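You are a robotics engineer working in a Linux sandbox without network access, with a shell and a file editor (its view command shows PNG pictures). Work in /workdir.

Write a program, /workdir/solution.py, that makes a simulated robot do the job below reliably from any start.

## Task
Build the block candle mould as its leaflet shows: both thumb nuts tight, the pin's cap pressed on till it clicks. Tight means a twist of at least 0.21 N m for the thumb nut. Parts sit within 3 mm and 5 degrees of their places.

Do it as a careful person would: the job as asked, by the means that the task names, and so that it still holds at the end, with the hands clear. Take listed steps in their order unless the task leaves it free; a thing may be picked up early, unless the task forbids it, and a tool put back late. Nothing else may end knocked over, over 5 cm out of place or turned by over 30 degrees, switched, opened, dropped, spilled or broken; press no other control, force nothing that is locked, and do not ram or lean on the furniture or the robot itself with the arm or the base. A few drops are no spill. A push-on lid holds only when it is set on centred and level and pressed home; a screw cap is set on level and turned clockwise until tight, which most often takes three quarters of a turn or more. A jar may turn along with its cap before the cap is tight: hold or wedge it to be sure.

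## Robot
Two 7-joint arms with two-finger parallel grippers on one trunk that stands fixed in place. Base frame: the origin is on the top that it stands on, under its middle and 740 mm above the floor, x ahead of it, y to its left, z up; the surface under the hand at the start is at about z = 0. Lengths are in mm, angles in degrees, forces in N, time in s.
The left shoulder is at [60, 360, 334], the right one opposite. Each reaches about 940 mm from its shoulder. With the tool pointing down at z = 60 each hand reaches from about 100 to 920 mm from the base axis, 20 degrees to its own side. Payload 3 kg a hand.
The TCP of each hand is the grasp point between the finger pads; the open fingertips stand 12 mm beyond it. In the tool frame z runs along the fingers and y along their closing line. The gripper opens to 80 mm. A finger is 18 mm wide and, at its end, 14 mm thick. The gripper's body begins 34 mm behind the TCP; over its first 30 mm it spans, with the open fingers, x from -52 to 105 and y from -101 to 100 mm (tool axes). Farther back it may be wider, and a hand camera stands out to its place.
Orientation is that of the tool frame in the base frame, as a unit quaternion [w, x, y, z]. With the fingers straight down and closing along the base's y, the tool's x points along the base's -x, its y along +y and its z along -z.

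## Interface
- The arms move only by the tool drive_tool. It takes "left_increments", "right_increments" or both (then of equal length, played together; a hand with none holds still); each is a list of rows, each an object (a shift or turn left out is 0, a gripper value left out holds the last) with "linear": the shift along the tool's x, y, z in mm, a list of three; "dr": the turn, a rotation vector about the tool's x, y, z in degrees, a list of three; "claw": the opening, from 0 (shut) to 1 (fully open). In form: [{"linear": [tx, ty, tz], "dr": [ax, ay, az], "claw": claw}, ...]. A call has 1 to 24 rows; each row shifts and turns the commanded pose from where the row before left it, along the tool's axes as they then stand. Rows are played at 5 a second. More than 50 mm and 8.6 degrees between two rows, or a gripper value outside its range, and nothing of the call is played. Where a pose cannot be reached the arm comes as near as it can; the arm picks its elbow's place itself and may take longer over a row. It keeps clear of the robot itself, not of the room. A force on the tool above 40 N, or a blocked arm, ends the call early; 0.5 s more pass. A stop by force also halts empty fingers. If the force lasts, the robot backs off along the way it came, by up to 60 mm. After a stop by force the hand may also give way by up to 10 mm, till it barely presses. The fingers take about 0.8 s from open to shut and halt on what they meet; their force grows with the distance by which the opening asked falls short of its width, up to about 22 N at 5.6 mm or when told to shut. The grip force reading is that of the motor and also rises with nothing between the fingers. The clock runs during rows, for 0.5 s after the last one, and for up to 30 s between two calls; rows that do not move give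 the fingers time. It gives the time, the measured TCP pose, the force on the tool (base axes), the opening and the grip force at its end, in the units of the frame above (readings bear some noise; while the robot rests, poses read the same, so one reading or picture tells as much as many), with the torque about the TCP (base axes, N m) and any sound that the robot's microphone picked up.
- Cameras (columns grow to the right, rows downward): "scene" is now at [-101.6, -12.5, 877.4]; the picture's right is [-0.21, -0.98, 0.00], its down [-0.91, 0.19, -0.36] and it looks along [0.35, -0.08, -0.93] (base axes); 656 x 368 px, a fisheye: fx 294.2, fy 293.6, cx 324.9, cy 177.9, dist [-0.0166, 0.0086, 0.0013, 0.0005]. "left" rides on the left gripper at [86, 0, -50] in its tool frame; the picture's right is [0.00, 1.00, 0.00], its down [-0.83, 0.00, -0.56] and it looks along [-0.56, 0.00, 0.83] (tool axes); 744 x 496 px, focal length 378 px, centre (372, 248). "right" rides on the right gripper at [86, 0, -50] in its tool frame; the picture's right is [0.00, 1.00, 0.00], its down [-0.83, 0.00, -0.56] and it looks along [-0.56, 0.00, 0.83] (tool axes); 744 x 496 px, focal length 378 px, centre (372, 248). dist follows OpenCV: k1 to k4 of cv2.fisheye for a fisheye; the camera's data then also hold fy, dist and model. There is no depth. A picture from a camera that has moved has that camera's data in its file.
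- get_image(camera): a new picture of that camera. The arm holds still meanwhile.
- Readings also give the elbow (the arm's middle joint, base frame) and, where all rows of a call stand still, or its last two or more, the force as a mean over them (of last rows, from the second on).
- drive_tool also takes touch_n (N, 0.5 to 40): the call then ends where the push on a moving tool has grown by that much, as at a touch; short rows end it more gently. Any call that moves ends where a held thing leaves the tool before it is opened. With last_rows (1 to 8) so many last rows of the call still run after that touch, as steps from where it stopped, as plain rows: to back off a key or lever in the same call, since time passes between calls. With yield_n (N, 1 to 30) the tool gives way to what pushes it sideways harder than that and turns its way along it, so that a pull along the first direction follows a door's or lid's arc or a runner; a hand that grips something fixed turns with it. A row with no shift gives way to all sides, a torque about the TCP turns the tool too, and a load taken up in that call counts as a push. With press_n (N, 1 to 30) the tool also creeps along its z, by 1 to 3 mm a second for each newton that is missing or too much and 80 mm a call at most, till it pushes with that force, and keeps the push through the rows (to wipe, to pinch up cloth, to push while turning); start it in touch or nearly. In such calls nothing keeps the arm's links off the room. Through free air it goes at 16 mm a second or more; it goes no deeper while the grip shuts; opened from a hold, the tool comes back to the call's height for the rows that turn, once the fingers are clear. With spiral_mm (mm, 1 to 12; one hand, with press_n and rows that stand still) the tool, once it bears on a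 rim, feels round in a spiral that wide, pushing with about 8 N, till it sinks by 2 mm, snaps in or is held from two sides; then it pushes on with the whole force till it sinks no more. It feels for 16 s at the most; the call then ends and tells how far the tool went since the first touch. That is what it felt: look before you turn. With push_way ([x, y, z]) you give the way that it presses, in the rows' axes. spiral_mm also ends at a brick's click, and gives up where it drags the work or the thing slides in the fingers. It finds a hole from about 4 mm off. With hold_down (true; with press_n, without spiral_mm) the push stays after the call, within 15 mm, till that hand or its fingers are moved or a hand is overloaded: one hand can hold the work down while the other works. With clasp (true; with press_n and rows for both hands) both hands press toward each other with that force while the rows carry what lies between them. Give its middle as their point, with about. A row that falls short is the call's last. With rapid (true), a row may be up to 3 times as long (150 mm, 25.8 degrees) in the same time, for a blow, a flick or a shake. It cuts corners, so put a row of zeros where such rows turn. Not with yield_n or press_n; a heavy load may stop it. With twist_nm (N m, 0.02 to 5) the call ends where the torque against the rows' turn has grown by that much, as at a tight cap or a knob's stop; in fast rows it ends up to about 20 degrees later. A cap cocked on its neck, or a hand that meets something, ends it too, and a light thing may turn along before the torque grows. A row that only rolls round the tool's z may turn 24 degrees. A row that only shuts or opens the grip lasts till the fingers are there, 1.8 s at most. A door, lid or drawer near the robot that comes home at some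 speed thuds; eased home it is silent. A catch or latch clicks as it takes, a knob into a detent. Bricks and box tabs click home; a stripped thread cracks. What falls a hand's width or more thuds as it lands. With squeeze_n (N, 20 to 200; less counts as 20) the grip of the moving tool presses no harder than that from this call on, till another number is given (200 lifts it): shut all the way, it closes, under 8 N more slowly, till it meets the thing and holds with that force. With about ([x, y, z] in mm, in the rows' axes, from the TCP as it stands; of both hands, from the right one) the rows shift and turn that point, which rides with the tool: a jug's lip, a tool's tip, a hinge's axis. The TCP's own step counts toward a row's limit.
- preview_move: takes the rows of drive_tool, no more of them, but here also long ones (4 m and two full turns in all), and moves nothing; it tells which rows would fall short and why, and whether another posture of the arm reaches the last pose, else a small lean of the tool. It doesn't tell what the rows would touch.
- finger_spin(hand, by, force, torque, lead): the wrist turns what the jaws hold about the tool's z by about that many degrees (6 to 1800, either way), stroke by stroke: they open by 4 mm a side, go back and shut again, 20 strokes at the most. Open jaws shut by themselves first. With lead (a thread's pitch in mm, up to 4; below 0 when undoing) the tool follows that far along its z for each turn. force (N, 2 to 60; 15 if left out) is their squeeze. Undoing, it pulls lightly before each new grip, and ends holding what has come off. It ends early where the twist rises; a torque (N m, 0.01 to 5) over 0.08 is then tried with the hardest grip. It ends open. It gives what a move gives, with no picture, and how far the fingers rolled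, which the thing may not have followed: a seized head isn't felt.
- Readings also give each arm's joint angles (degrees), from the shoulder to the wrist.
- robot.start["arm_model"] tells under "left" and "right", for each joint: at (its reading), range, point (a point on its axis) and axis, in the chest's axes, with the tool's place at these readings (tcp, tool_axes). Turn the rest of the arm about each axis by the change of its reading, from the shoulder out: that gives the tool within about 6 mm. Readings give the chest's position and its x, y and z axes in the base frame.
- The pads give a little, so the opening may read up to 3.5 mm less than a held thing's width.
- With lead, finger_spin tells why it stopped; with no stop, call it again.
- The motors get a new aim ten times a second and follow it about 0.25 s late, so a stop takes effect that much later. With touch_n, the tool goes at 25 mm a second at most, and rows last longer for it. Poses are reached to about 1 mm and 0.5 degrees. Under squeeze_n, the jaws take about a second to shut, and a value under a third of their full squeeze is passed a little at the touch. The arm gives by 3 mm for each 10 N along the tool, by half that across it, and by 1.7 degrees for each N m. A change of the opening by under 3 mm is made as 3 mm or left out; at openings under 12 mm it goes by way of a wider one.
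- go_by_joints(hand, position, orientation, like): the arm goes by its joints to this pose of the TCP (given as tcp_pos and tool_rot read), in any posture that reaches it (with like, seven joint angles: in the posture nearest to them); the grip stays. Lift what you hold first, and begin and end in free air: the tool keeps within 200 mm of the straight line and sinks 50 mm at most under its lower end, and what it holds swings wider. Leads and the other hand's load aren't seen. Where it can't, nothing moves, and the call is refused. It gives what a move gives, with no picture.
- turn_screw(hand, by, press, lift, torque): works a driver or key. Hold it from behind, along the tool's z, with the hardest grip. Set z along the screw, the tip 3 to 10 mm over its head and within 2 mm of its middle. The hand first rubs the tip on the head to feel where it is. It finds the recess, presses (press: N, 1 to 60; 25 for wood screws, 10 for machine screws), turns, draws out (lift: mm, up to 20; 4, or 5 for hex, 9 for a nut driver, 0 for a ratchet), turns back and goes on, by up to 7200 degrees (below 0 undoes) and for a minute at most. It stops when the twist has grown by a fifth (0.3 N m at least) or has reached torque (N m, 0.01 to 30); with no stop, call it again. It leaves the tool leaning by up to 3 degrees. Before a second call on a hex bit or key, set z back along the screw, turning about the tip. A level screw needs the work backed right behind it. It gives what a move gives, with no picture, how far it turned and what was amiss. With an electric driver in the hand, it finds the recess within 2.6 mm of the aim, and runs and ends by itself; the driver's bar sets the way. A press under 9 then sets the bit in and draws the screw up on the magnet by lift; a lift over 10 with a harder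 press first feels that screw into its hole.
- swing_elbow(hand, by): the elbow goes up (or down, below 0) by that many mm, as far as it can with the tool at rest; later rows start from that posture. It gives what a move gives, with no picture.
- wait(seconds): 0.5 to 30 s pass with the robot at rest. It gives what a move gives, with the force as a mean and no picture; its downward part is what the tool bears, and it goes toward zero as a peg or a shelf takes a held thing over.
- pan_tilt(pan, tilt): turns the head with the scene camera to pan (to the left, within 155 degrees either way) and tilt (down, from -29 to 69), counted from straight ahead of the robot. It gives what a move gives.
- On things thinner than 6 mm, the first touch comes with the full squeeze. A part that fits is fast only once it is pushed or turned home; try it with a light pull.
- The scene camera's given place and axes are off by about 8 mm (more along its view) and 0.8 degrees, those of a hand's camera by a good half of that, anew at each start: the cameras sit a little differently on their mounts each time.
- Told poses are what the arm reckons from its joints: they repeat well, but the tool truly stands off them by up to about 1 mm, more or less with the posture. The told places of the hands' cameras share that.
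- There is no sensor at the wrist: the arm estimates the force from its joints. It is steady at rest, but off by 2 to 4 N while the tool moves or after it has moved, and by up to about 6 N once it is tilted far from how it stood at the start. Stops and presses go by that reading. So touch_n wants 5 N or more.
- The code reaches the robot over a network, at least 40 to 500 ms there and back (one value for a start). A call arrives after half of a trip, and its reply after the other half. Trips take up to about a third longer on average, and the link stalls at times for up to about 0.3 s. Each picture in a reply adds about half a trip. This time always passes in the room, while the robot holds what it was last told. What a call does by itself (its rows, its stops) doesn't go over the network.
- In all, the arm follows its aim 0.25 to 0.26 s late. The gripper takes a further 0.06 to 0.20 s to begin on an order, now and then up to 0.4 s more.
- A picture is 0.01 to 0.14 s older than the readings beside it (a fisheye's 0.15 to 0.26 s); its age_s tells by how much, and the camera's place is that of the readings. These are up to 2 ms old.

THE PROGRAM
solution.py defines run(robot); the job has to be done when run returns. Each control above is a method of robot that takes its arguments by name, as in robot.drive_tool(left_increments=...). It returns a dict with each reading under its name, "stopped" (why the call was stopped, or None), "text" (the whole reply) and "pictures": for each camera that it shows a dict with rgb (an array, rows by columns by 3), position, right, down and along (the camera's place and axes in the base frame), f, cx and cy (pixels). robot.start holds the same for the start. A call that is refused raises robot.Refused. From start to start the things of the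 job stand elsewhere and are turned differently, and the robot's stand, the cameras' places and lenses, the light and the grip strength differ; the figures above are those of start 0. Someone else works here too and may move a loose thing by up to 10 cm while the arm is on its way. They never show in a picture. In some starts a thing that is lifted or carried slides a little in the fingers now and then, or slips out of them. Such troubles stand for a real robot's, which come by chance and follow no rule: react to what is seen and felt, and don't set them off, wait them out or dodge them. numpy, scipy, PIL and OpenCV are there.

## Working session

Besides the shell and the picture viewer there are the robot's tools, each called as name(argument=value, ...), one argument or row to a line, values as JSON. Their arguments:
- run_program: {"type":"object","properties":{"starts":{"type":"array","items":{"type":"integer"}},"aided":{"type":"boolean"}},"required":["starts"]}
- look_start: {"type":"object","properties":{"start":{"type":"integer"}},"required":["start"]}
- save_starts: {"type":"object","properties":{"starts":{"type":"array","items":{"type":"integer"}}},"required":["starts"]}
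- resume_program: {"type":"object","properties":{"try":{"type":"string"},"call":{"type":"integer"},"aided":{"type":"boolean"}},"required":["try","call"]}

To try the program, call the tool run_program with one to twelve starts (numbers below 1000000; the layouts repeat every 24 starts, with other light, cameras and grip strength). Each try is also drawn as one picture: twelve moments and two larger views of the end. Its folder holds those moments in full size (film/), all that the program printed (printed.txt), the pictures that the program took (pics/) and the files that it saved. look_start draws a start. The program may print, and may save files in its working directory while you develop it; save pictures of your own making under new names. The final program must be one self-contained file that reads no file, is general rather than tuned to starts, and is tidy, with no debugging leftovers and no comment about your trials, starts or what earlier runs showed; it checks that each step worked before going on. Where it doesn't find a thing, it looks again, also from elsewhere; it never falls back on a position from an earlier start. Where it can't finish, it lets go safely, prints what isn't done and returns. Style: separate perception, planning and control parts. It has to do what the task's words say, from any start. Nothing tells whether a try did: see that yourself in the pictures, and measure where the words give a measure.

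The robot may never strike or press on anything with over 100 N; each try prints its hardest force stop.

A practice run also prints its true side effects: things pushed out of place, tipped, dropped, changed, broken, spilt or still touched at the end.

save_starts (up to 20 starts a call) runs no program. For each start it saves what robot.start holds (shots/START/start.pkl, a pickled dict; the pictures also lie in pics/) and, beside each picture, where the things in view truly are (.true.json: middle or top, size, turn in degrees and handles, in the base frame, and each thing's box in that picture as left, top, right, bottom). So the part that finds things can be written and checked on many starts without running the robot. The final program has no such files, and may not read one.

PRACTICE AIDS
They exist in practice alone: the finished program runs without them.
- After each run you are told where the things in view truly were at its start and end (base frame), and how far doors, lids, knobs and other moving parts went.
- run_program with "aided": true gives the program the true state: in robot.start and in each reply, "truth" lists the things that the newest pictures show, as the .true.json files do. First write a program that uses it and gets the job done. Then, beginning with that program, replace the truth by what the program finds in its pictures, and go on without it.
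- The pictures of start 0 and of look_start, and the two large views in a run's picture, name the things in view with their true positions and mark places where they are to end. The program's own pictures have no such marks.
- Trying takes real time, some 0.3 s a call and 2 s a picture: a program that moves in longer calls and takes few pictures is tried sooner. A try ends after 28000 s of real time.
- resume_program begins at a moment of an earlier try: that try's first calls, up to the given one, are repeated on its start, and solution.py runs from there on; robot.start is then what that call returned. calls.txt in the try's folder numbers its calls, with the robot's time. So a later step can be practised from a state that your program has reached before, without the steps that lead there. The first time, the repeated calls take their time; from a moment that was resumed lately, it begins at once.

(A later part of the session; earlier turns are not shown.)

```bash
cd /workdir && cat src/80_job.py
```

```text
# ================================================================================================
# The job
# ================================================================================================

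TIGHT = 0.21  # N m
PATIENCE = 9.0  # the effort after which a step is given up; each try counts 0.3, and its trouble more
GRIP_PUSH = 23.0  # the hardest push on the cap through the grip; the fingers slip on it beyond that


class Builder:
    """Goes through the leaflet's steps, checks each, and tries again where one did not work."""

    def __init__(self, robot, start):
        self.link, self.scene, self.arms = Link(robot), Scene(), {}
        for side in ARM_COSTS:
            model = ArmModel(start['arm_model'][side], np.array(start['chest position']))
            told_mount = inverse(tool_pose(start, side)) @ camera_pose(start['pictures'][side])
            self.arms[side] = Arm(self.link, side, model, told_mount)
        self.planner = Planner(self.scene, {side: arm.model for side, arm in self.arms.items()})
        self.pilot = Pilot(self.arms, self.planner)
        self.lookout = Lookout(self.scene, self.planner, self.pilot)
        self.seats, self.effort, self.upset = [], Counter(), False

    @property
    def grip(self):
        return next((arm.grip for arm in self.arms.values() if arm.grip), None)

    def build(self):
        if not self.seats:
            self.pilot.begin()
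            self.lookout.survey()
            self.seats = leaflet_steps(*self.scene.all_of(BASE))
            checkpoint(self, 'survey')
        for chore in (self.make_room, self.clear_the_way) * (not self.seats[0].part):
            while not self.attempt(chore):
                pass
        while due := [seat for seat in self.seats if not seat.done]:
            self.attempt(self.advance, due[0])
            checkpoint(self, due[0])

    def attempt(self, action, *arguments):
        """Makes one try at something, or else the look round that trouble has called for. Gives whether it is done.

        A way that the robot refused is just planned anew.
        """
        task = action, *arguments
        if self.effort[task] > PATIENCE:
            raise Impasse('one step has failed too often')
        try:
            if self.upset:
                self.recover()
                return False
            self.effort[task] += 0.3
            action(*arguments)
            return True
        except Trouble as trouble:
            print(f'Trouble: {trouble}.')
            if isinstance(trouble, Shortfall) and self.pilot.route:
                self.planner.refused.append(self.pilot.route)
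            self.effort[task] += trouble.weight or 0.3 * self.upset
            self.upset |= not isinstance(trouble, Refusal)
            return False

    def recover(self):
        """Takes the hand clear, finds whatever has moved or fallen, and notes which seats have lost their parts."""
        self.withdraw()
        self.lookout.look_round(self.seats)
        for seat in self.seats:
            if seat.part and seat.misfit(seat.part) > 2:
                print(f'The {seat.kind.name} is no longer in its place.')
                seat.part, seat.fast = None, False
        self.upset = False

    def withdraw(self):
        for arm in self.arms.values():
            if arm.has_lost_part:
                thing, arm.grip = arm.grip.thing, None
                print(f'The {thing.kind.name} is no longer in the fingers.')
                thing.put(upright(*arm.tool[:2, 3]))
                thing.astray = True
                self.scene.things.append(thing)
        self.pilot.leave()

    def wind_up(self):
        """Sets down what is still in a hand, parks the arms, and tells what isn't done."""
        for step in (self.withdraw, self.put_away, self.withdraw, self.pilot.park):
            try:
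                step()
            except Trouble as trouble:
                print(f'Trouble: {trouble}.')
        undone = [f'the {seat.kind.name} is not {"fast" if seat.part else "in its place"}'
                  for seat in self.seats if not seat.done] if self.seats else ['nothing is built']
        print(f'Not done: {", ".join(undone)}.' if undone else 'The mould is built.')

    def clear_the_way(self):
        """Moves the small parts that the mould would shut in, or that lie too near the robot for their last move."""
        for kind in (NUT, CAP):
            seats = [seat for seat in self.seats if seat.kind is kind]
            filled = self.seats[:self.seats.index(seats[0])]
            for thing in [self.grip.thing] if self.grip else self.scene.all_of(kind):
                if thing.kind is kind and (self.grip or not self.planner.direct(thing, seats, None, filled)):
                    move = self.planner.relay(thing, seats, self.grip, filled)
                    if move:
                        self.carry_out(move)

    def advance(self, seat):
        """Does the next thing toward having a part in a seat, and fast."""
        if self.grip and (seat.part or self.grip.thing.kind is not seat.kind):
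            self.put_away()
        elif seat.part:
            (self.tighten if seat.kind is NUT else self.push_home)(seat)
        elif not self.accept(seat):
            move = self.next_move(seat)
            if move is None:
                raise NoWay(f'neither arm has a way to take the {seat.kind.name} to its place')
            self.carry_out(move)
            self.accept(seat)

    def spare(self, kind):
        return [thing for thing in self.scene.all_of(kind) if all(thing is not seat.part for seat in self.seats)]

    def accept(self, seat):
        """Counts a seat as filled if the pictures have shown a part well in it."""
        for thing in self.spare(seat.kind):
            if seat.misfit(thing) <= 1:
                seat.part, thing.place, thing.on = thing, inverse(seat.on.pose) @ thing.anchor, seat.on
        return seat.part is not None

    def next_move(self, seat):
        """Of the parts for a seat, one that is in the hand goes first, and then one that is out of place."""
        if self.grip:
            return self.planner.move([self.grip.thing], [seat], self.grip)
        spare = self.spare(seat.kind)
        strays = [thing for thing in spare if thing.fallen or apart(thing.pose, seat.pose) < 30]
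        return self.planner.move(strays, [seat]) or self.planner.move([t for t in spare if t not in strays], [seat])

    def put_away(self):
        """Sets down the part in the hand, if there is one."""
        if self.grip:
            thing, planner = self.grip.thing, self.planner
            move = (planner.direct(thing, planner.free_spots(thing), self.grip)
                    or planner.direct(thing, planner.bare_spots(thing), self.grip))
            if move is None:
                raise NoWay(f'there is no place to set the {thing.kind.name} down')
            self.carry_out(move)

    def carry_out(self, move):
        log('MOVE', move.thing.kind.name, move.bring.side, 'at', move.hold.pose[:3, 3], 'lean', round(tilt_of(move.hold.pose @ FINGERS_DOWN)),
            'drop', move.drop, 'cost', round(move.cost, 1), 'to', move.seat.pose[:3, 3], move.seat.on and move.seat.on.kind.name)
        arm = self.ready(move.bring.side)
        if not arm.grip:
            self.fetch(arm, move)
            if arm.grip.hold is not move.hold:
                return self.carry_out(self.planner.move([move.thing], [move.seat], arm.grip) or move)
        self.pilot.enter(move.bring)
        if move.seat.on:
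            self.fit_in(arm, move)
        else:
            self.set_down(arm, move)
        self.let_go(arm, move)

    def ready(self, side):
        """An arm, with its camera calibrated on the nearer of the large things."""
        arm = self.arms[side]
        if not arm.calibrated:
            large = self.scene.all_of(BASE) + self.scene.all_of(RACK)
            self.lookout.calibrate(arm, min(large, key=lambda thing: apart(thing.pose, shift(*arm.model.shoulder))))
        return arm

    def come_down(self, arm, route, thing):
        """Takes the open hand down a route to a thing, and follows the thing in pictures on the way."""
        planned, views = inverse(thing.pose), []
        for pose in (route.above, route.lifted, route.work):
            views.append(arm.look())
            self.lookout.confirm(views, thing)
            aim = shift(*(thing.pose @ planned @ pose)[:3, 3] - pose[:3, 3]) @ pose
            if thing.kind.period:
                aim = turned_like(aim, yaw_of(thing.pose @ planned))
            if pose is route.work:
                arm.glide(aim, pace=4, touch_n=9)
            else:
                arm.glide(aim)
        return views

    def fetch(self, arm, move):
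        thing = move.thing
        arm.open(opening_for(move.hold, True))
        self.pilot.enter(move.fetch)
        self.come_down(arm, move.fetch, thing)
        arm.shut()
        log('  gripped', arm.opening)
        if abs(arm.opening - move.hold.width + 1.3) > 2.8:
            width = arm.opening
            arm.open(opening_for(move.hold, True))
            raise Trouble(f'the fingers closed to {width:.0f} mm on the {thing.kind.name}')
        arm.grip = Grip(arm.side, thing, move.hold, inverse(arm.tool) @ thing.pose, arm.opening)
        self.scene.things.remove(thing)
        self.pilot.leave()
        arm.look()

    def hover(self, arm, move):
        """Brings a part over its seat by sight. Gives the tool's pose with the part in the seat."""
        seat, route, views, aside = move.seat, move.bring, [arm.look()], []
        marks = [seat.on, *(guide.part for guide in seat.guides)]

        def home():
            pose = arm.grip.pose
            if not seat.kind.period:
                pose = pose @ turn(z=yaw_of(inverse(route.work @ pose) @ seat.pose @ move.twin))
            return seat.mouth @ move.twin @ inverse(pose)

        self.lookout.confirm(views, *marks)
        if marks[-1].kind is PIN:  # the part hides the pin's tip, so the hand looks past it from both sides
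            arm.glide(route.above)
            for step in (28, -28):
                arm.drive([*between(arm.tool, route.above @ shift(y=step), 10), route.above @ shift(y=step)])
                aside.append(arm.look())
        for height in (None, seat.depth + 15, seat.depth + 6):
            arm.glide(route.above if height is None else shift(z=height) @ home(), pace=12 if height is None else 6)
            views = [*views[-2:], arm.look()]
            self.lookout.confirm([*aside, *views], *marks)
        return home()

    def fit_in(self, arm, move):
        """Leads a part into its seat, feeling for the way in if it is held up, and down to its place."""
        seat, home, clicks = move.seat, self.hover(arm, move), self.link.clicks
        corners, level = seat.kind.shape.corners, home[2, 3]
        foot = carry(arm.grip.pose @ inverse(move.twin), corners[corners[:, 2] < 4.5] * bool(seat.kind.period))
        arm.glide(shift(z=seat.depth + 1.5) @ home, pace=2)
        arm.approach(shift(z=seat.depth + 1.5) @ home, foot)
        self.probe(arm, level + max(seat.depth - 4.5, -0.5), 3.5 if seat.kind is CAP else 2.5, home)
        if seat.kind is BAR:  # it has taken the pin's tip, and now goes over the studs
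            over_studs = seat.pose @ inverse(seat.mouth) @ home
            arm.drive(between(arm.tool, shift(z=arm.tool[2, 3] - level) @ over_studs, 1))
            self.probe(arm, level + seat.depth - 10.5, 2.5, home)
        arm.sink(level + (move.drop or -3), 3, touch_n=7)
        left = arm.tool[2, 3] - level - move.drop
        log('  down', round(left, 1))
        if left > (3.5 if seat.kind is CAP else 2):
            raise Trouble(f'the {seat.kind.name} stopped {left:.0f} mm above its place')
        if seat.kind is CAP:
            if self.link.clicks == clicks:
                arm.press(level - 2.5, GRIP_PUSH)
            seat.fast = self.link.clicks > clicks

    @staticmethod
    def probe(arm, height, reach, home):
        """Takes a part through the mouth of its seat, and feels round for it if the part is held up."""
        short = arm.sink(height)
        log('  probe short', round(short, 1))
        if short > 1.8:
            arm.feel(reach, 8)
            log('  SPIRAL', as_step(inverse(home) @ arm.tool))
            if arm.tool[2, 3] - height > 2.5:
                raise Trouble(f'the {arm.grip.thing.kind.name} is held up at the mouth of its place')

    def set_down(self, arm, move):
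        route = move.bring
        arm.glide(route.above)
        arm.glide(route.lifted)
        arm.sink(route.work[2, 3] - 1, 3, touch_n=7)

    def let_go(self, arm, move):
        thing, seat = move.thing, move.seat
        arm.open(opening_for(move.hold, False))
        arm.grip = None
        thing.put(seat.mouth, seat.on)
        self.scene.things.append(thing)
        self.look_back(arm, thing)
        log('  sits', as_step(inverse(seat.pose) @ thing.pose))

    def look_back(self, arm, thing):
        """Takes the hand away, and checks from two heights how a thing was left."""
        try:
            self.pilot.leave('above')
            views = [arm.look()]
            self.pilot.leave()
            self.lookout.confirm([arm.look(), *views], thing)
        except Trouble:
            thing.astray = True
            raise

    def reach(self, part, access):
        """Takes a hand to a part that stays on its ground. Gives the arm, its opening and its latest pictures."""
        if access is None:
            raise NoWay(f'neither arm has room to work on the {part.kind.name}')
        hold, route = access
        log('ACCESS', route.side, round(tilt_of(hold.pose @ FINGERS_DOWN)), round(route.cost, 1))
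        arm, opening = self.ready(route.side), opening_for(hold, False) if hold.width else 0
        arm.open(opening)
        self.pilot.enter(route)
        return arm, opening, self.come_down(arm, route, part.on or part)

    def make_room(self):
        """Slides the empty base a little way out, where it stands too near the robot to be built on."""
        base = self.seats[0].on
        for step in self.planner.elbow_room(base)[:24:3]:
            access = self.planner.access(base, base.pose, BASE.holds, lambda at: between(at, shift(*step) @ at, 10))
            if access:
                return self.slide(base, step, access)

    def slide(self, base, step, access):
        arm, opening, _ = self.reach(base, access)
        arm.shut()
        log('  gripped', arm.opening, step)
        start = arm.tool
        stopped = arm.drive(between(start, shift(*step) @ start, 2))
        slid = np.r_[(arm.tool - start)[:2, 3], 0]
        base.put(shift(*slid) @ base.pose)
        if not stopped:
            arm.drive([shift(*slid - step) @ arm.tool])
        arm.open(opening)
        self.look_back(arm, base)

    def tighten(self, seat):
        """Screws down a nut that sits on its stud, and checks its twist and its height."""
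        access = self.planner.access(seat.part, shift(z=-THREAD) @ seat.pose, NUT.holds,
                                     lambda work: stroke_poses(seat.pose, work)[1:])
        arm, opening, views = self.reach(seat.part, access)
        gap = self.lookout.gauge(views, seat.part, shift(z=-THREAD) @ seat.pose, THREAD)
        felt = Wrench(arm, seat.pose, opening).tighten(gap, TIGHT + 0.04)
        self.pilot.leave('above')
        gap = self.lookout.gauge([arm.look()], seat.part, shift(z=-THREAD) @ seat.pose, THREAD)
        self.pilot.leave()
        if gap > 2 or not felt:
            raise Trouble(f'a nut stands {gap:.1f} mm over the bar and {"took" if felt else "did not take"} its twist')
        seat.fast = True

    def push_home(self, seat):
        """Presses with the shut fingers on a cap that sits on the pin, till it clicks."""
        clicks = self.link.clicks
        arm, _, _ = self.reach(seat.part, self.planner.access(seat.part, seat.part.pose, CAP_PUSHES))
        level = arm.tool[2, 3] - 4
        arm.sink(level - 1)
        arm.press(level - 4, 36)
        self.pilot.leave()
        seat.fast = self.link.clicks > clicks
        if not seat.fast:
            raise Trouble('the cap did not click')


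def run(robot):
    builder = Builder(robot, robot.start)
    try:
        builder.build()
    except (Impasse, Trouble) as reason:
        print(f'Giving up: {reason}.')
    builder.wind_up()
```

```bash
cd /workdir && cat src/30_perception.py; cat dev/m_short.py dev/mk.py; ls dev
```

```text
# ================================================================================================
# Perception
# ================================================================================================

# Spans of hue (degrees), saturation, and brightness as a share of the picture's median.
PAINTS = {
    'metal': ((0, 360), (0, 0.3), (0.25, 9)), 'paper': ((0, 360), (0, 0.35), (0.5, 9)),
    'black': ((0, 360), (0, 0.45), (0, 0.7)), 'wood': ((18, 48), (0.2, 0.75), (0.3, 9)),
    'pink': ((305, 368), (0.12, 0.6), (0.5, 9)), 'red': ((345, 378), (0.4, 1), (0.3, 9)),
    'brass': ((25, 62), (0.5, 1), (0.3, 9)), 'teal': ((140, 215), (0.12, 1), (0.15, 9)),
    'amber': ((20, 55), (0.2, 0.9), (0.25, 9)),
}
LYING = (4, 4, 0.7, 0.3, 0.3, 4)  # how far a first guess at a thing on the table may be off
UNSEEN = 0.35  # what an edge counts for where a picture can't show it


@dataclass
class Sighting:
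    pose: np.ndarray
    support: float  # the share of the edge points in view that lie on an edge of the picture
    points: int


def best_of(sightings):
    return max(sightings, key=lambda seen: seen.support, default=Sighting(shift(), 0.0, 0))


class View:
    """One picture of a hand camera, with the pose of the tool and the camera's place on it."""

    def __init__(self, picture, tool, mount, opening):
        self.rgb = picture['rgb'].astype(np.float32)
        self.focal, self.centre = picture['f'], np.array([picture['cx'], picture['cy']]) - 0.5
        self.tool, self.mount, self.opening = tool, mount, opening
        self.in_front = [(tool, hand_solids(opening)[:6])]
        self._maps = {}

    def past(self, pose, solids):
        """The same picture, blind also where it shows a part in the hand."""
        view = copy.copy(self)
        view.in_front, view._maps = [*self.in_front, (pose, solids)], {}
        return view

    @property
    def camera(self):
        return self.tool @ self.mount

    @property
    def eye(self):
        return self.camera[:3, 3]

    def pixels(self, points):
        local = (points - self.eye) @ self.camera[:3, :3]
        return local[..., :2] / np.maximum(local[..., 2:], 1e-3) * self.focal + self.centre

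    def cells(self, points):
        """Rows and columns of points; those outside the picture fall on its border."""
        at = np.clip(self.pixels(points) + 0.5, 0, np.array(self.rgb.shape[1::-1]) - 1).astype(int)
        return at[..., 1], at[..., 0]

    def _kept(self, key, make):
        if key not in self._maps:
            self._maps[key] = make()
        return self._maps[key]

    @property
    def blind(self):
        """The picture's border, and where it shows the fingers."""
        def make():
            mask = np.ones(self.rgb.shape[:2], np.uint8)
            mask[6:-6, 6:-6] = 0
            for pose, solids in self.in_front:
                for solid in solids:
                    skin = carry(pose, box_skin(solid, 20))
                    ahead = self.pixels(skin[(skin - self.eye) @ self.camera[:3, 2] > 10])
                    if len(ahead):
                        cv2.fillConvexPoly(mask, cv2.convexHull(ahead.round().astype(np.int32)), 1)
            return cv2.dilate(mask, np.ones((5, 5), np.uint8)) > 0
        return self._kept('blind', make)

    def painted(self, paint):
        """1 where the picture shows a paint, 0 where it doesn't, a half where it is blind or dazzled."""
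        def make():
            hue, saturation, value = cv2.split(cv2.cvtColor(cv2.blur(self.rgb, (3, 3)), cv2.COLOR_RGB2HSV))
            hues, *spans = PAINTS[paint]
            mask = (hue - hues[0]) % 360 <= hues[1] - hues[0]
            for levels, (low, high) in zip((saturation, value / np.median(value[~self.blind])), spans):
                mask &= (levels >= low) & (levels <= high)
            glare = (value > 235) & ~mask
            return np.where(self.blind | glare, 0.5, mask).astype(np.float32)
        return self._kept(paint, make)

    def edge_maps(self, spread):
        """For eight ways of an edge: how clear an edge of that way lies within so many pixels."""
        def make():
            smooth = cv2.GaussianBlur(self.rgb, (0, 0), 0.8)
            gx, gy = (cv2.Sobel(smooth, -1, *order, scale=1 / 8) for order in ((1, 0), (0, 1)))
            rises = [np.linalg.norm(gy * np.float32(np.cos(way)) - gx * np.float32(np.sin(way)), axis=2)
                     for way in np.arange(8) * np.pi / 8]
            disc = cv2.getStructuringElement(cv2.MORPH_ELLIPSE, (2 * spread + 1,) * 2)
            maps = []
            for k in range(8):
                clear = np.clip((rises[k] - 1.5 * rises[k - 4] - 1) / 8, 0, 1)
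                clear = cv2.blur(cv2.dilate(clear, disc), (spread | 1, spread | 1))
                maps.append(np.where(self.blind, UNSEEN, clear))
            return np.array(maps, np.float32)
        return self._kept(spread, make)

    def sees(self, points, blockers):
        """Which points are in the picture and behind none of the (pose, boxes) blockers."""
        seen = ~self.blind[self.cells(points)]
        for pose, solids in blockers:
            starts = carry(inverse(pose), points)[:, None]
            ways = unit(carry(inverse(pose), self.eye) - starts) + 1e-9
            low, high = (solids[:, 0] + 0.3 - starts) / ways, (solids[:, 1] - 0.3 - starts) / ways
            enter, leave = np.minimum(low, high).max(axis=2), np.maximum(low, high).min(axis=2)
            near = np.linalg.norm(self.eye - points, axis=1)[:, None]
            seen &= ~((leave > 1.5) & (enter < leave) & (enter < near)).any(axis=1)
        return seen

    def edge_offsets(self, at, across, reach):
        """How far across, in pixels, the picture's edge lies from each point, and if there is one."""
        steps = np.arange(-reach - 1, reach + 1.01, 0.5)
        beside = np.array([-1, 0, 1])[:, None] * (across[:, None, None, ::-1] * [1, -1])
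        grid = at[:, None, None] + steps[:, None, None] * across[:, None, None] + beside
        samples = cv2.remap(self.rgb, grid.reshape(len(at), -1, 2).astype(np.float32), None, cv2.INTER_CUBIC)
        profile = samples.reshape(len(at), len(steps), 3, 3).mean(axis=2)
        rise = np.linalg.norm(profile[:, 2:] - profile[:, :-2], axis=2)
        before, here, after, steps = rise[:, :-2], rise[:, 1:-1], rise[:, 2:], steps[2:-2]
        merit = here * (here >= before) * (here >= after) * np.exp(-0.5 * (steps / reach) ** 2)
        best = np.arange(len(at)), merit.argmax(axis=1)
        bend = np.minimum(before - 2 * here + after, -1e-6)[best]
        return steps[best[1]] + np.clip(0.25 * (before - after)[best] / bend, -0.25, 0.25), merit[best] > 6

    def outline(self, shape, pose, blockers):
        """The edge points of a shape that this picture should show, and the edges' ways."""
        points, ways = shape.seen_from(carry(inverse(pose), self.eye))
        seen = self.sees(carry(pose, points), [*blockers, (pose, shape.solids)])
        return points[seen], ways[seen]


def fit(views, shape, start, pivot, slack, blockers=(), reaches=(4, 3, 2, 1.5, 1.5)):
    """Draws a pose onto the pictures' edges. Slack is how far it may be off, in the pivot's axes."""
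    def placed(step):
        return pivot @ nudge(step) @ inverse(pivot) @ start

    step, stiffness = np.zeros(6), 1 / np.square(slack)
    for reach in reaches:
        pose, rows = placed(step), [np.zeros((0, 8))]
        for view in views:
            points, ways = view.outline(shape, pose, blockers)
            if len(points):
                at = view.pixels(carry(pose, points))
                across = unit(view.pixels(carry(pose, points + 0.1 * ways)) - at)[:, ::-1] * [1, -1]
                slopes = [((view.pixels(carry(placed(step + small), points)) - at) * across).sum(axis=1)
                          for small in np.eye(6) * 0.01]
                rows.append(np.c_[np.transpose(slopes) / 0.01, np.transpose(view.edge_offsets(at, across, reach))])
        rows = np.concatenate(rows)
        slopes, offsets, found, change = rows[:, :6], rows[:, 6], rows[:, 7] > 0, np.zeros(6)
        for _ in range(5):
            weights = found / (1 + ((offsets - slopes @ change) / max(0.35, reach / 4)) ** 2)
            change = np.linalg.solve(slopes.T * weights @ slopes + np.diag(stiffness),
                                     slopes.T * weights @ offsets - stiffness * step)
        step = step + change
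    on_edge = found & (np.abs(offsets - slopes @ change) < 0.8)
    return Sighting(placed(step), on_edge.sum() / max(len(rows), 1), len(rows))


def edge_merit(view, shape, pose, shifts, grain, blockers):
    """How well a shape's edges lie on the picture's when it is moved by each of some close shifts."""
    middle = shift(*shifts.mean(axis=0)) @ pose
    facing = len(shape.seen_from(carry(inverse(middle), view.eye))[0])
    points, ways = view.outline(shape, middle, blockers)
    if not len(points):
        return np.full(len(shifts), UNSEEN)
    some = np.linspace(0, len(points) - 1, min(len(points), 110)).astype(int)
    way = view.pixels(carry(middle, (points + ways)[some])) - view.pixels(carry(middle, points[some]))
    bins = np.round(np.arctan2(way[:, 1], way[:, 0]) * 8 / np.pi).astype(int) % 8
    spread = int(np.clip(0.7 * grain * view.focal / np.linalg.norm(view.eye - middle[:3, 3]), 1, 6))
    merit = view.edge_maps(spread)[(bins, *view.cells(carry(pose, points[some]) + shifts[:, None]))]
    return UNSEEN + (merit.mean(axis=1) - UNSEEN) * len(points) / facing


def paint_merit(views, kind, pose, shifts=np.zeros((1, 3))):
    """The share of a thing's spots that show its paint, when it is moved by each of the shifts."""
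    points = carry(pose, kind.spots) + shifts[:, None]
    return np.mean([view.painted(kind.paint)[view.cells(points)].mean(axis=1) for view in views], axis=0)


def likely_poses(views, shape, trials, grain, blockers):
    """Trials are pairs of a pose and shifts for it. Gives the best of every patch, best first."""
    best = {}
    for pose, shifts in trials:
        patches = (shifts[:, :2] + 25) // 50 @ [1, 1000]
        for patch in np.unique(patches):
            near = shifts[patches == patch]
            merit = np.mean([edge_merit(view, shape, pose, near, grain, blockers) for view in views], axis=0)
            if merit.max() > best.get(patch, (-1,))[0]:
                best[patch] = merit.max(), shift(*near[merit.argmax()]) @ pose
    return [pose for _, pose in sorted(best.values(), key=lambda pair: -pair[0])]


def lattice(step, *halves):
    """Points a step apart in a box around the origin."""
    axes = [np.arange(-(half // step), half // step + 1) * step for half in halves]
    return np.stack(np.meshgrid(*axes, indexing='ij'), -1).reshape(-1, len(halves)).astype(float)


def track(views, shape, pose, slack, blockers, pivot=None):
    """Finds a shape about where it should be: tries poses within twice the slack, then fits the best."""
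    pivot = pose if pivot is None else pivot
    corners = carry(inverse(pivot) @ pose, shape.corners)
    levers = np.radians([np.linalg.norm(np.delete(corners, axis, 1), axis=1).max() for axis in range(3)])
    spans = 2 * np.r_[slack[:3], levers * slack[3:]]
    grain = max(2.5 * np.linalg.norm(views[-1].eye - pose[:3, 3]) / views[-1].focal, spans.max() / 6.1)
    shifts, trials = lattice(grain, *spans[:3]) @ pivot[:3, :3].T, []
    for swing in lattice(grain, *spans[3:]):
        turned = pivot @ turn(*swing / levers) @ inverse(pivot) @ pose
        merit = np.mean([edge_merit(view, shape, turned, shifts, grain, blockers) for view in views], axis=0)
        merit -= 0.02 * (np.linalg.norm(shifts, axis=1) + np.linalg.norm(swing)) / spans.max()
        trials.append((merit.max(), shift(*shifts[merit.argmax()]) @ turned))
    starts = [pose, *(start for _, start in sorted(trials, key=lambda trial: -trial[0])[:2])]
    return best_of(fit(views, shape, start, pivot, slack, blockers, (6, 4, 3, 2, 1.5, 1.5)) for start in starts)


def find_again(views, shape, pose, slack, wide_slack, blockers, pivot=None, margin=0.15):
    """Tracks a shape that should not have moved. Gives the sighting and whether it clearly did move."""
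    steady = track(views, shape, pose, slack, blockers, pivot)
    if steady.support < 1 - margin:
        moved = track(views, shape, pose, wide_slack, blockers, pivot)
        if moved.support > steady.support + margin:
            return moved, True
    return steady, False


class Grip:
    """A part in a hand, and what the hand's pictures show of how it sits there."""
    FIRM, SLID = (0.2, 0.6, 0.2, 0.5, 0.1, 0.5), (2, 0.6, 4, 0.5, 4, 0.5)  # slacks in the tool's axes

    def __init__(self, side, thing, hold, pose, opening):
        self.side, self.thing, self.planned, self.opening = side, thing, hold, opening
        squared = as_step(pose @ hold.pose) * [1, 0, 1, 0, 1, 0]  # the pads centre the part and square it up
        self.pose = self.anchor = nudge(squared) @ inverse(hold.pose)
        self.squash = np.diag([1, opening / hold.width if thing.kind is PAD else 1, 1, 1])

    @property
    def hold(self):
        if self.planned.rough or is_near(self.planned.pose, inverse(self.pose), 1.5, 1.5):
            return self.planned
        return Hold(inverse(self.pose), self.planned.width)

    def watch(self, view):
        """Fits the part to a picture of its hand. Gives the picture for looking past the part."""
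        shape, frame = self.thing.kind.shape, view.tool @ self.squash
        seen, slid = find_again([view], shape, frame @ self.anchor, self.FIRM, self.SLID, (), view.tool, 0.08)
        if seen.support < 0.45:
            swung = best_of(track([view], shape, frame @ turn(y=pitch) @ self.anchor, self.SLID, (), view.tool)
                            for pitch in (-26, -13, 13, 26))
            if swung.support > seen.support + 0.25:
                seen, slid = swung, True
        if seen.support > 0.4:
            self.pose = inverse(frame) @ seen.pose
            self.pose[:3, :3] = Rotation.from_matrix(self.pose[:3, :3]).as_matrix()
            if slid:
                log('  SLID', as_step(self.pose @ inverse(self.anchor)))
                self.anchor = self.pose
        return view.past(view.tool @ self.pose, shape.solids)


def true_mount(views, poses):
    """The camera's place on the tool that lets a thing's poses in several pictures agree best, and their scatter."""
    def misses(steps):
        mount, pose = views[0].mount @ nudge(steps[:6]), poses[0] @ nudge(steps[6:])
        return np.array([as_step(inverse(pose) @ view.tool @ mount @ inverse(view.camera) @ seen)
                         for view, seen in zip(views, poses)])

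    def weighed(steps):
        return np.r_[(misses(steps) / [0.25, 0.25, 0.35, 0.15, 0.15, 0.05]).ravel(),
                     steps[:6] / [5, 5, 5, 0.35, 0.35, 0.35]]

    steps = least_squares(weighed, np.zeros(12), loss='soft_l1').x
    return views[0].mount @ nudge(steps[:6]), float(np.sqrt(np.mean(misses(steps)[:, :3] ** 2)))


def credit(views, kind, seen):
    """A sighting with its support lessened where it rests on few points or the paint is wrong."""
    seen.support *= min(1, seen.points / 30) * (1 + paint_merit(views, kind, seen.pose)[0]) / 2
    return seen


def attitudes(kind, yaw, step, spin_step):
    """Turns about its middle, some steps apart, that cover all the ways in which a thing can lie."""
    for tilt in np.linspace(0, kind.steepest, round(kind.steepest / step) + 1):
        sine = np.sin(np.radians(tilt))
        span = 360 if sine > 0.01 else kind.period
        spins = np.linspace(0, kind.period, max(1, round(kind.period * sine / spin_step)), endpoint=False)
        for swing in np.linspace(-span / 2, span / 2, max(1, round(span / step)), endpoint=False):
            for spin in spins:
                yield turn(z=yaw + swing) @ turn(x=tilt) @ turn(z=spin) @ shift(z=-kind.height / 2)


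class Ground:
    """The heights of the known things around a point of the table."""
    GRAIN, CELLS, WINDOW = 2.0, 300, 130

    def __init__(self, middle, blockers):
        self.middle, self.blockers = middle, blockers
        heights = np.zeros((self.CELLS, self.CELLS), np.float32)
        for pose, solids in blockers:
            points = carry(pose, np.concatenate([box_skin(solid, 0.7 * self.GRAIN) for solid in solids]))
            np.maximum.at(heights, self._cells(points), points[:, 2])
        self.heights = cv2.erode(heights, np.ones((3, 3)))

    def _cells(self, points):
        cells = np.clip((points[..., :2] - self.middle[:2]) / self.GRAIN + self.CELLS / 2, 0, self.CELLS - 1)
        return cells[..., 0].astype(int), cells[..., 1].astype(int)

    def resting(self, shape, pose, shifts):
        """Level shifts, each raised till the shape just rests on the ground."""
        skin = carry(pose, shape.skin)
        skin = skin[np.argsort(skin[:, 2])]
        underside = skin[np.unique(skin[:, :2] // 6 @ [1, 1000], return_index=True)[1]]
        rises = self.heights[self._cells(underside + shifts[:, None])] - underside[:, 2]
        return np.c_[shifts[:, :2], rises.max(axis=1)]

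    def find(self, views, kind, shape, yaw):
        """Sightings of a thing that lies anyhow on this ground."""
        reach = np.hypot(kind.girth, kind.height / 2)
        grain = np.clip(reach / 8, 3, 6)
        step, spin_step = np.degrees(1.5 * grain / np.array([reach, kind.girth]))
        window, trials = lattice(grain, self.WINDOW, self.WINDOW, 0) + self.middle, []
        for pose in attitudes(kind, yaw, step, spin_step):
            shifts = self.resting(kind.shape, pose, window)
            trials.append((pose, shifts[paint_merit(views, kind, pose, shifts) >= 0.4]))
        lean, spin = step / 2 if kind.steepest else 0.05, spin_step / 2 if kind.period else 0.01
        slack = np.array([*[grain / 2] * 3, lean, lean, spin])
        return [track(views, shape, pose, slack, self.blockers, pose @ shift(z=kind.height / 2))
                for pose in likely_poses(views, shape, trials, grain, ())[:12]]


class Table:
    """Where pictures from above show the table top bare, and where something covers it."""
    GRAIN, CORNER, CELLS = 3.0, np.array([-90.0, -870.0]), (250, 460)

    def __init__(self, views):
        self.views = views
        grid = np.dstack([np.indices(self.CELLS).transpose(1, 2, 0) * self.GRAIN + self.CORNER,
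                          np.zeros(self.CELLS)])
        before_robot = (np.abs(grid[..., :2] - [280, -80]) < [200, 380]).all(axis=2)
        bare = np.zeros(self.CELLS, np.uint8)
        for view in views:
            cells = view.cells(grid)
            tint = np.log(cv2.blur(view.rgb, (3, 3))[cells] + 1) @ [[-0.5, 0.5], [1, 0], [-0.5, -0.5]]
            seen = ~view.blind[cells]
            sample = tint[seen & before_robot]
            green, warm = np.median(sample[sample[:, 0] > np.percentile(sample[:, 0], 45)], axis=0)
            bare |= seen & (np.abs(tint - [1.3 * green, warm]) < [0.78 * green, 0.07]).all(axis=2)
        _, labels, stats, _ = cv2.connectedComponentsWithStats(cv2.morphologyEx(bare, cv2.MORPH_OPEN, np.ones((3, 3))))
        bare = np.uint8((labels > 0) & (stats[labels, cv2.CC_STAT_AREA] > 1000))
        top = cv2.fillConvexPoly(np.zeros_like(bare), cv2.convexHull(cv2.findNonZero(bare)), 1)
        self.points, self.covered = grid[top > 0], grid[top > bare]
        self._room = cv2.distanceTransform(bare, cv2.DIST_L2, 5) * self.GRAIN

    def room(self, points):
        """How far the table is bare around each point."""
        cells = np.clip((points[..., :2] - self.CORNER) / self.GRAIN + 0.5, 0, np.subtract(self.CELLS, 1)).astype(int)
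        return self._room[cells[..., 0], cells[..., 1]]

    def strangers(self, clutter):
        """Points on whatever covers the table ahead of the robot's feet, away from the known things."""
        points = self.covered[(np.abs(self.covered[:, 0] - 320) < 140)]
        return points[clutter.distance(points) > 40][::2] + [0, 0, 36]

    def find(self, kind, blockers, where=None, yaws=None):
        """Sightings of a kind that lies by itself on the table, best first."""
        grain = self.GRAIN * (2 if np.ptp(kind.shape.corners, axis=0).max() > 150 else 1)
        where, trials = self.covered if where is None else where, []
        where = where[((where[:, :2] - self.CORNER) % grain == 0).all(axis=1)]
        rest = shift(*-carry(kind.rest, kind.spots[0])[:2]) @ kind.rest
        step = np.degrees(1.5 * grain / np.linalg.norm(carry(rest, kind.shape.skin)[:, :2], axis=1).max())
        for yaw in np.arange(*(yaws or (0, kind.period or 1)), step):
            pose, shifts = turn(z=yaw) @ rest, where
            for spot in carry(pose, kind.spots):
                shifts = shifts[self.room(shifts + spot) <= 2 * self.GRAIN]
            shifts = shifts[self._apartness(kind, pose, shifts) >= 0.3]
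            trials.append((pose, shifts[paint_merit(self.views, kind, pose, shifts) >= 0.45]))
        found = []
        for pose in likely_poses(self.views, kind.shape, trials, grain, blockers)[:8]:
            seen = credit(self.views, kind, fit(self.views, kind.shape, pose, shift(*pose[:3, 3]), LYING, blockers))
            seen.support *= min(1, 0.5 + self._apartness(kind, seen.pose)[0])
            found.append(seen)
        return sorted(found, key=lambda seen: -seen.support)

    def _apartness(self, kind, pose, shifts=np.zeros((1, 3))):
        """The share of a band around a thing in which the table is bare."""
        corners = carry(pose, kind.shape.corners)[:, :2].astype(np.float32)
        middle, size, angle = cv2.minAreaRect(corners)
        band = cv2.boxPoints((middle, np.add(size, 18), angle))
        sides = np.roll(band, -1, axis=0) - band
        counts = np.round(16 * np.linalg.norm(sides, axis=1) / np.linalg.norm(sides, axis=1).sum())
        band = np.concatenate([corner + np.outer(np.arange(0.5, count) / count, side)
                               for corner, side, count in zip(band, sides, counts)])
        return (self.room(band + shifts[:, None, :2]) > 0).mean(axis=1)
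def _short(self, gap, twist):
    self.stroke(); return True
Wrench.tighten = _short
_gauge = Lookout.gauge
def _g(self, *a):
    _gauge(self, *a); return 0
Lookout.gauge = _g
def dev_main(b, st):
    b.build()
"""mk.py main_file [run_dir checkpoint_tag] : builds a dev solution.py"""
import sys,glob,pickle,base64,zlib
src=''.join(open(f).read() for f in sorted(glob.glob('/workdir/src/*.py')))
res,call='',0
if len(sys.argv)>2:
    raw=open(f'{sys.argv[2]}/cp_{sys.argv[3]}.pkl','rb').read(); res=base64.b64encode(zlib.compress(raw)).decode(); call=pickle.loads(raw)['call']; print('resume',sys.argv[2].split('/')[-1],'call',call)
open('/workdir/solution.py','w').write(src+f'\n\nRESUME={res!r}\nRESUME_CALL={call}\n'+open('/workdir/dev/harness.py').read()+open(sys.argv[1]).read())
ba.py
base0.py
dims.py
env.py
ev.py
harness.py
lay.py
layouts.pkl
lg.sh
m_all.py
m_cap.py
m_near.py
m_null.py
m_nut.py
m_nut2.py
m_self.py
m_servo.py
m_short.py
m_slide.py
m_steps.py
m_survey.py
m_tw.py
meas.py
meas2.py
meas3.py
mk.py
mont.py
p_lay.py
p_over.py
p_self.py
sub.py
sum.sh
t_find.py
t_fit.py
t_frames.py
t_inhand.py
t_kin.py
t_map.py
t_opt.py
t_opt2.py
t_plan.py
t_reach.py
t_seek.py
t_self.py
t_selfeval.py
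t_selffit.py
t_selfres.py
t_tab.py
t_why.py
tr.py
world.py
```

```bash
cd /workdir && ls runs/037_start31 | head -30; cat runs/037_start31/printed.txt | cut -c1-330 | grep -v "^  *view\|^look" | head -170
```

```text
calls.txt
cp_0.pkl
cp_1.pkl
cp_10.pkl
cp_11.pkl
cp_12.pkl
cp_13.pkl
cp_2.pkl
cp_3.pkl
cp_4.pkl
cp_5.pkl
cp_6.pkl
cp_7.pkl
cp_8.pkl
cp_9.pkl
cp_survey.pkl
cp_t12.pkl
cp_t13.pkl
cp_t14.pkl
events.pkl
film
film.png
log.txt
pics
printed.txt
solution.py
v104.png
v106.png
v108.png
v114.png
Trouble: the left arm would fall short on its way down.
Trouble: the left arm would fall short on its way down.
Trouble: the left arm would fall short on its way down.
Trouble: the left arm would fall short on its way down.
Trouble: there is no free way for the left arm.
Trouble: there is no free way for the left arm.
Trouble: the left arm would fall short on its way down.
Trouble: the right arm was stopped: stopped (right hand): the force on the tool passed its limit at 40 N (the readings are from after the stop); the commanded pose is now the measured one.
Trouble: the left arm would fall short on its way down.
Trouble: the left arm would fall short on its way down.
Trouble: the right arm was stopped: stopped (right hand): the force on the tool passed its limit at 57 N (the readings are from after the stop); the commanded pose is now the measured one.
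The mould is built.
```

```bash
cd /workdir && cat dev/harness.py; grep -n "" runs/037_start31/log.txt | cut -c1-260 | grep -n -B14 -A10 "passed its limit" | cut -d: -f2- | head -120
```

```text
# ---- dev harness ----
import pickle, base64, time, traceback, builtins, zlib
np.set_printoptions(linewidth=200, suppress=True, precision=2)
_LOG = open('log.txt', 'w'); _EV = []; _N = [RESUME_CALL]
KINDS = {k.name: k for k in (BASE, RACK, REST, LEAFLET, PAD, PIN, POST, FLUTED_WALL, SMOOTH_WALL, FRAME, BAR, NUT, CAP)}
def log(*a):
    builtins.print(*a, file=_LOG, flush=True)
def print(*a):
    log('##', *a); builtins.print(*a)
_call = Link.call
class DevStop(Exception): pass
_T0 = time.time(); DEV_LIMIT = 4500
def _logged(self, name, **kw):
    if time.time() - _T0 > DEV_LIMIT: raise DevStop('dev time limit')
    try:
        r = _call(self, name, **kw)
    except Trouble as t:
        log('REFUSED', name, kw, t); raise
    _N[0] += 1
    side = kw.get('hand') or kw.get('camera') or ('left' if 'left_increments' in kw else 'right')
    if 'clock' in r:
        rows = kw.get(side + '_increments', [])
        opts = {k: v for k, v in kw.items() if 'increments' not in k and k not in ('position', 'orientation', 'like', 'hand')}
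        T = tool_pose(r, side); tilt = as_step(T @ FINGERS_DOWN)
        log(_N[0], f"{r['clock']:.0f}s", name[:5], side[0], len(rows), opts or '', 'p', np.array(r[side + '_tcp_pos']), 'z', T[:2, 2].round(3), 'F', np.array(r[side + '_wrist_force']), 'M', np.array(r[side + '_ft_torque']),
            'w', r[side + '_gripper_width'], np.round(r[side + '_joint angles']).astype(int) if len(rows) > 6 or name[0] == 'g' else '', r['stopped'] or '', ' | '.join(l for l in r['text'].split('\n') if not l.startswith(('left_', 'right_', 'clock', 'chest', 'head', 'truth', 'left joints', 'right joints')))[:400])
    elif name == 'get_image':
        log(_N[0], 'image', side)
    else:
        log(_N[0], name, r['text'][:200])
    _TRUTH.extend((_N[0], t) for t in r.get('truth', []))
    return r
_TRUTH = []
Link.call = _logged
_init = View.__init__
def _numbered(v, *a):
    _init(v, *a); v.number = _N[0]
    cv2.imwrite(f'v{v.number}.png', v.rgb[:, :, ::-1].astype(np.uint8))
View.__init__ = _numbered
_track = track
def track(views, shape, pose, slack, blockers, pivot=None):
    seen = _track(views, shape, pose, slack, blockers, pivot)
    name = next((k.name for k in KINDS.values() if k.shape is shape), '?')
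    log('   track', len(_EV), name, [v.number for v in views], 'd', as_step(inverse(pose) @ seen.pose).round(2), 'z', round(seen.pose[2, 3], 1), 'sup', round(seen.support, 2), seen.points)
    _EV.append(dict(name=name, views=[(v.number, (v.focal, *(v.centre + 0.5)), v.tool, v.mount, v.opening) for v in views], prior=pose, slack=slack, pivot=pivot, pose=seen.pose, support=seen.support, blockers=list(blockers), fronts=[v.in_front for v in views]))
    return seen
def checkpoint(b, tag):
    things = b.scene.things
    if b.grip or b.pilot.route or b.upset: return
    if isinstance(tag, Seat):
        if not tag.part: return
        tag = ('t' if tag.fast else '') + str(b.seats.index(tag))
    st = dict(things=[(t.kind.name, t.place, None if t.on is None else things.index(t.on)) for t in things],
              arms={s: (a.mount, a.calibrated) for s, a in b.arms.items()}, working=b.pilot.working.side, start=b._start, call=_N[0],
              room=b.scene.table._room.astype(np.uint8), strangers=b.scene.strangers.astype(np.int16),
              seats=[(things.index(s.part) if s.part else None, s.fast) for s in b.seats])
    pickle.dump(st, open(f'cp_{tag}.pkl', 'wb')); log('=== checkpoint', tag, 'call', _N[0])
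def run(robot):
    st = pickle.loads(zlib.decompress(base64.b64decode(RESUME))) if RESUME else None
    start = st['start'] if st else {k: v for k, v in robot.start.items()}
    b = Builder(robot, start)
    b._start = {k: v for k, v in start.items() if k not in ('pictures', 'truth')}
    b._start['pictures'] = {c: {k: v for k, v in p.items() if k != 'rgb'} for c, p in start['pictures'].items()}
    t0 = time.process_time()
    try:
        if st:
            if 'clock' not in robot.start: b.link.call('wait', seconds=0.5)
            b.scene.things = [Thing(KINDS[n], p) for n, p, _ in st['things']]
            for t, (_, _, on) in zip(b.scene.things, st['things']): t.on = None if on is None else b.scene.things[on]
            for s, (m, c) in st['arms'].items(): b.arms[s].mount, b.arms[s].calibrated = m, c
            b.pilot.working = b.arms[st['working']]
            b.scene.table = Table.__new__(Table); b.scene.table._room = st['room'].astype(float)
            b.scene.strangers = st.get('strangers', b.scene.strangers).astype(float)
            base = b.scene.all_of(BASE)[0]; b.seats = leaflet_steps(base)
            for seat, (k, tight) in zip(b.seats, st.get('seats', [])): seat.part, seat.fast = None if k is None else b.scene.things[k], tight
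            if 'seats' not in st:
                for seat in b.seats: seat.part = next((t for t in b.scene.all_of(seat.kind) if t.on is base and apart(t.pose, seat.pose) < 8), None)
            for seat in b.seats:
                if seat.part and seat.kind is PIN: seat.part.put(seat.pose, base)
        try:
            dev_main(b, st)
        except (Impasse, Trouble) as reason:
            print(f'Giving up: {reason}.')
        b.wind_up()
    except Exception:
        log(traceback.format_exc()); print(traceback.format_exc()[-400:])
    finally:
        pickle.dump(dict(ev=_EV, truth=_TRUTH), open('events.pkl', 'wb')); log('cpu', time.process_time() - t0)
514 1123s drive r 16  p [243.4 -97.2 205.6] z [-0.  0.] F [-0.2 -1.  -1.2] M [ 0.19 -0.22  0.  ] w 68.8 [ -2 -56  65 164  57  64  77]  
515 1125s drive r 5  p [243.3 -97.7 246.1] z [ 0. -0.] F [-1.6  0.3  0.6] M [ 0.08 -0.37  0.05] w 68.8   
516 image right
517 1128s drive r 6  p [243.6 -97.5 330.6] z [ 0. -0.] F [-2.5  0.4 -2.2] M [ 0.05 -0.35 -0.15] w 68.8   
518 image right
   track 339 base [518, 516] d [ 0.27 -0.39 -0.31 -0.01 -0.01 -0.07] z -0.3 sup 0.69 816
   track 340 base [518, 516] d [ 0.28 -0.41 -0.35 -0.02 -0.02 -0.08] z -0.3 sup 0.69 816
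   track 341 fluted wall [518, 516] d [-0.21  0.13  0.02  0.19 -0.13 -0.02] z 20.7 sup 0.75 100
   track 342 fluted wall [518, 516] d [-0.07  0.25 -0.08  0.25 -0.25 -0.06] z 20.6 sup 0.78 100
  sits [-0.11  0.2   0.02  0.19 -0.13  0.13]
=== checkpoint 9 call 518
MOVE frame right at [-17. -38.  13.] lean 0 drop 0 cost 1.1 to [ 260.02 -129.79  106.69] base
519 1132s drive r 2  p [243.6 -97.6 330.5] z [-0.    0.01] F [-1.9  0.2 -2. ] M [ 0.14 -0.24 -0.06] w 33.7   
520 1135s go_by r 0  p [ 460.3 -155.3  486.6] z [-0.07  0.69] F [-2.1  0.2 -0.8] M [ 0.04 -0.37  0.16] w 33.7 [ 27 -26 -13 130  39  72  81]  
969:521 1137s go_by r 0  p [ 627.8 -323.4  402.5] z [0.15 0.57] F [-3.5  1.2 -0.3] M [-0.11 -0.47 -0.14] w 33.7 [ 47  -3 -52 115  37  65  82] stopped (right hand): the force on the tool passed its limit at 40 N (the readings are from after the stop); the comma
970:## Trouble: the right arm was stopped: stopped (right hand): the force on the tool passed its limit at 40 N (the readings are from after the stop); the commanded pose is now the measured one.
522 1140s go_by r 0  p [ 390.3 -430.5  509.6] z [-0.56  0.  ] F [ 0.   0.3 -0.3] M [ 0.33 -0.06  0.23] w 33.7 [ -4 -16  -4 108  -6 122  -9]  stops so far: 1, the hardest at 40 N
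523 1142s drive r 1  p [ 390.5 -430.5  509.8] z [-0.56  0.  ] F [-0.7  1.  -0.4] M [ 0.25 -0.08  0.23] w 33.7   stops so far: 1, the hardest at 40 N
524 image right
525 1145s go_by r 0  p [390.4 -61.2 509.4] z [-0.56  0.  ] F [-0.7  1.5 -1.2] M [ 0.02 -0.12  0.28] w 33.7 [ 13  -2  19  94  20 116  36]  stops so far: 1, the hardest at 40 N
526 1146s drive r 1  p [390.4 -61.2 509.4] z [-0.56  0.  ] F [-0.9  1.6 -1.1] M [ 0.01 -0.14  0.28] w 33.7   stops so far: 1, the hardest at 40 N
527 image right
   track 343 base [524, 527] d [ 0.8   0.05  0.03 -0.01  0.02  0.01] z 0.0 sup 0.8 814
   track 344 base [524, 527] d [ 0.79  0.04  0.03 -0.02  0.06  0.03] z 0.0 sup 0.8 814
   track 345 rack [524, 527] d [-0.26  0.38  0.41 -0.   -0.01 -0.  ] z 0.4 sup 0.95 447
   track 346 frame [524, 527] d [-0.05 -0.02 -0.23  0.   -0.    0.03] z 11.8 sup 0.86 600
--
690 image right
   track 434 nut [686, 688, 690] d [ 0.75 -1.56 -0.36 -0.    0.   -0.  ] z -0.4 sup 0.79 176
   track 435 nut [686, 688, 690] d [ 0.7  -1.56 -0.4  -0.    0.02 -0.  ] z -0.4 sup 0.79 176
691 1511s drive r 8 {'touch_n': 9} p [ 216.2 -415.    16.5] z [-0.21 -0.01] F [-0.9  0.3 -1. ] M [ 0.13 -0.28  0.11] w 43.3 [  11   26  -40  162 -124  -13  -84]  stops so far: 1, the hardest at 40 N
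692 1513s drive r 2  p [ 216.2 -414.9   16.4] z [-0.21 -0.01] F [-1.1  0.3 -1. ] M [ 0.13 -0.29  0.12] w 25.2   stops so far: 1, the hardest at 40 N
  gripped 25.2
693 1515s drive r 6  p [ 215.5 -415.2   41.9] z [-0.21 -0.01] F [ 0.3  0.2 -1.9] M [ 0.03 -0.14  0.14] w 25.2   stops so far: 1, the hardest at 40 N
694 1520s drive r 19  p [ 314.5 -472.2  211.7] z [ 0.32 -0.31] F [-2.9 -0.2 -0.5] M [-0.05 -0.39  0.07] w 25.2 [ 114   34 -146  164 -144  -22  -61]  stops so far: 1, the hardest at 40 N
695 1521s drive r 2  p [ 314.4 -472.   212.3] z [ 0.32 -0.31] F [-2.7  0.2 -1.5] M [-0.09 -0.4   0.08] w 25.2   stops so far: 1, the hardest at 40 N
696 image right
   track 436 nut [696] d [ 0.01 -0.13 -0.02 -0.04  0.01  0.  ] z 198.3 sup 0.89 45
   track 437 nut [696] d [-0.22 -0.15 -0.1  -0.03  0.24  0.  ] z 198.1 sup 0.91 45
697 1524s go_by r 0  p [ 529.7 -538.6  273.9] z [ 0.52 -0.58] F [-2.5  1.  -0.9] M [-0.14 -0.21 -0.02] w 25.2 [  85   27 -112  143 -106   -2  -93]  stops so far: 1, the hardest at 40 N
698 1526s go_by r 0  p [ 660.6 -580.4  359.5] z [ 0.43 -0.73] F [-1.6  1.6 -2.3] M [-0.26 -0.22 -0.14] w 25.2 [  60   16  -81  123  -67   24 -129]  stops so far: 1, the hardest at 40 N
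1275:699 1528s go_by r 0  p [ 651.7 -523.1  325.2] z [ 0.42 -0.59] F [-1.7 -0.7 -0.2] M [ 0.01 -0.14 -0.17] w 25.2 [  57    6  -71  127  -62   27 -128] stopped (right hand): the force on the tool passed its limit at 57 N (the readings are from after the stop);
1276:## Trouble: the right arm was stopped: stopped (right hand): the force on the tool passed its limit at 57 N (the readings are from after the stop); the commanded pose is now the measured one.
700 1530s go_by r 0  p [ 547.4 -555.9  383.6] z [-0.16 -0.47] F [-1.5  1.1 -1. ] M [ 0.18 -0.25  0.14] w 25.2 [ 30  -6 -41 118 -34  75 -68]  stops so far: 2, the hardest at 57 N
701 1533s go_by r 0  p [ 391.1 -431.3  509.7] z [-0.56  0.  ] F [-0.3 -1.7 -1.6] M [ 0.41 -0.05  0.07] w 25.2 [ -4 -16  -3 108  -6 122  -9]  stops so far: 2, the hardest at 57 N
702 1534s drive r 1  p [ 391.1 -431.6  509.7] z [-0.56  0.  ] F [-0.4 -1.6 -0.9] M [ 0.44 -0.13  0.06] w 25.2   stops so far: 2, the hardest at 57 N
703 image right
   track 438 nut [703] d [ 0.06 -1.02 -0.14 -0.02 -0.    0.01] z 497.4 sup 0.05 44
   track 439 nut [703] d [-1.47 -0.09 -1.62 -0.05  1.77  0.  ] z 495.2 sup 0.98 45
  SLID [-0.59  0.07  1.82 -0.04 -1.77  0.01]
704 1537s go_by r 0  p [390.9 -59.8 510.2] z [-0.56 -0.  ] F [-1.  -0.9 -0.6] M [ 0.3  -0.33  0.06] w 25.2 [ 13  -2  19  94  20 117  36]  stops so far: 2, the hardest at 57 N
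705 1538s drive r 1  p [391.2 -61.5 509.9] z [-0.56  0.  ] F [-1.4 -0.9 -1.2] M [ 0.29 -0.13  0.1 ] w 25.2   stops so far: 2, the hardest at 57 N
706 image right
```

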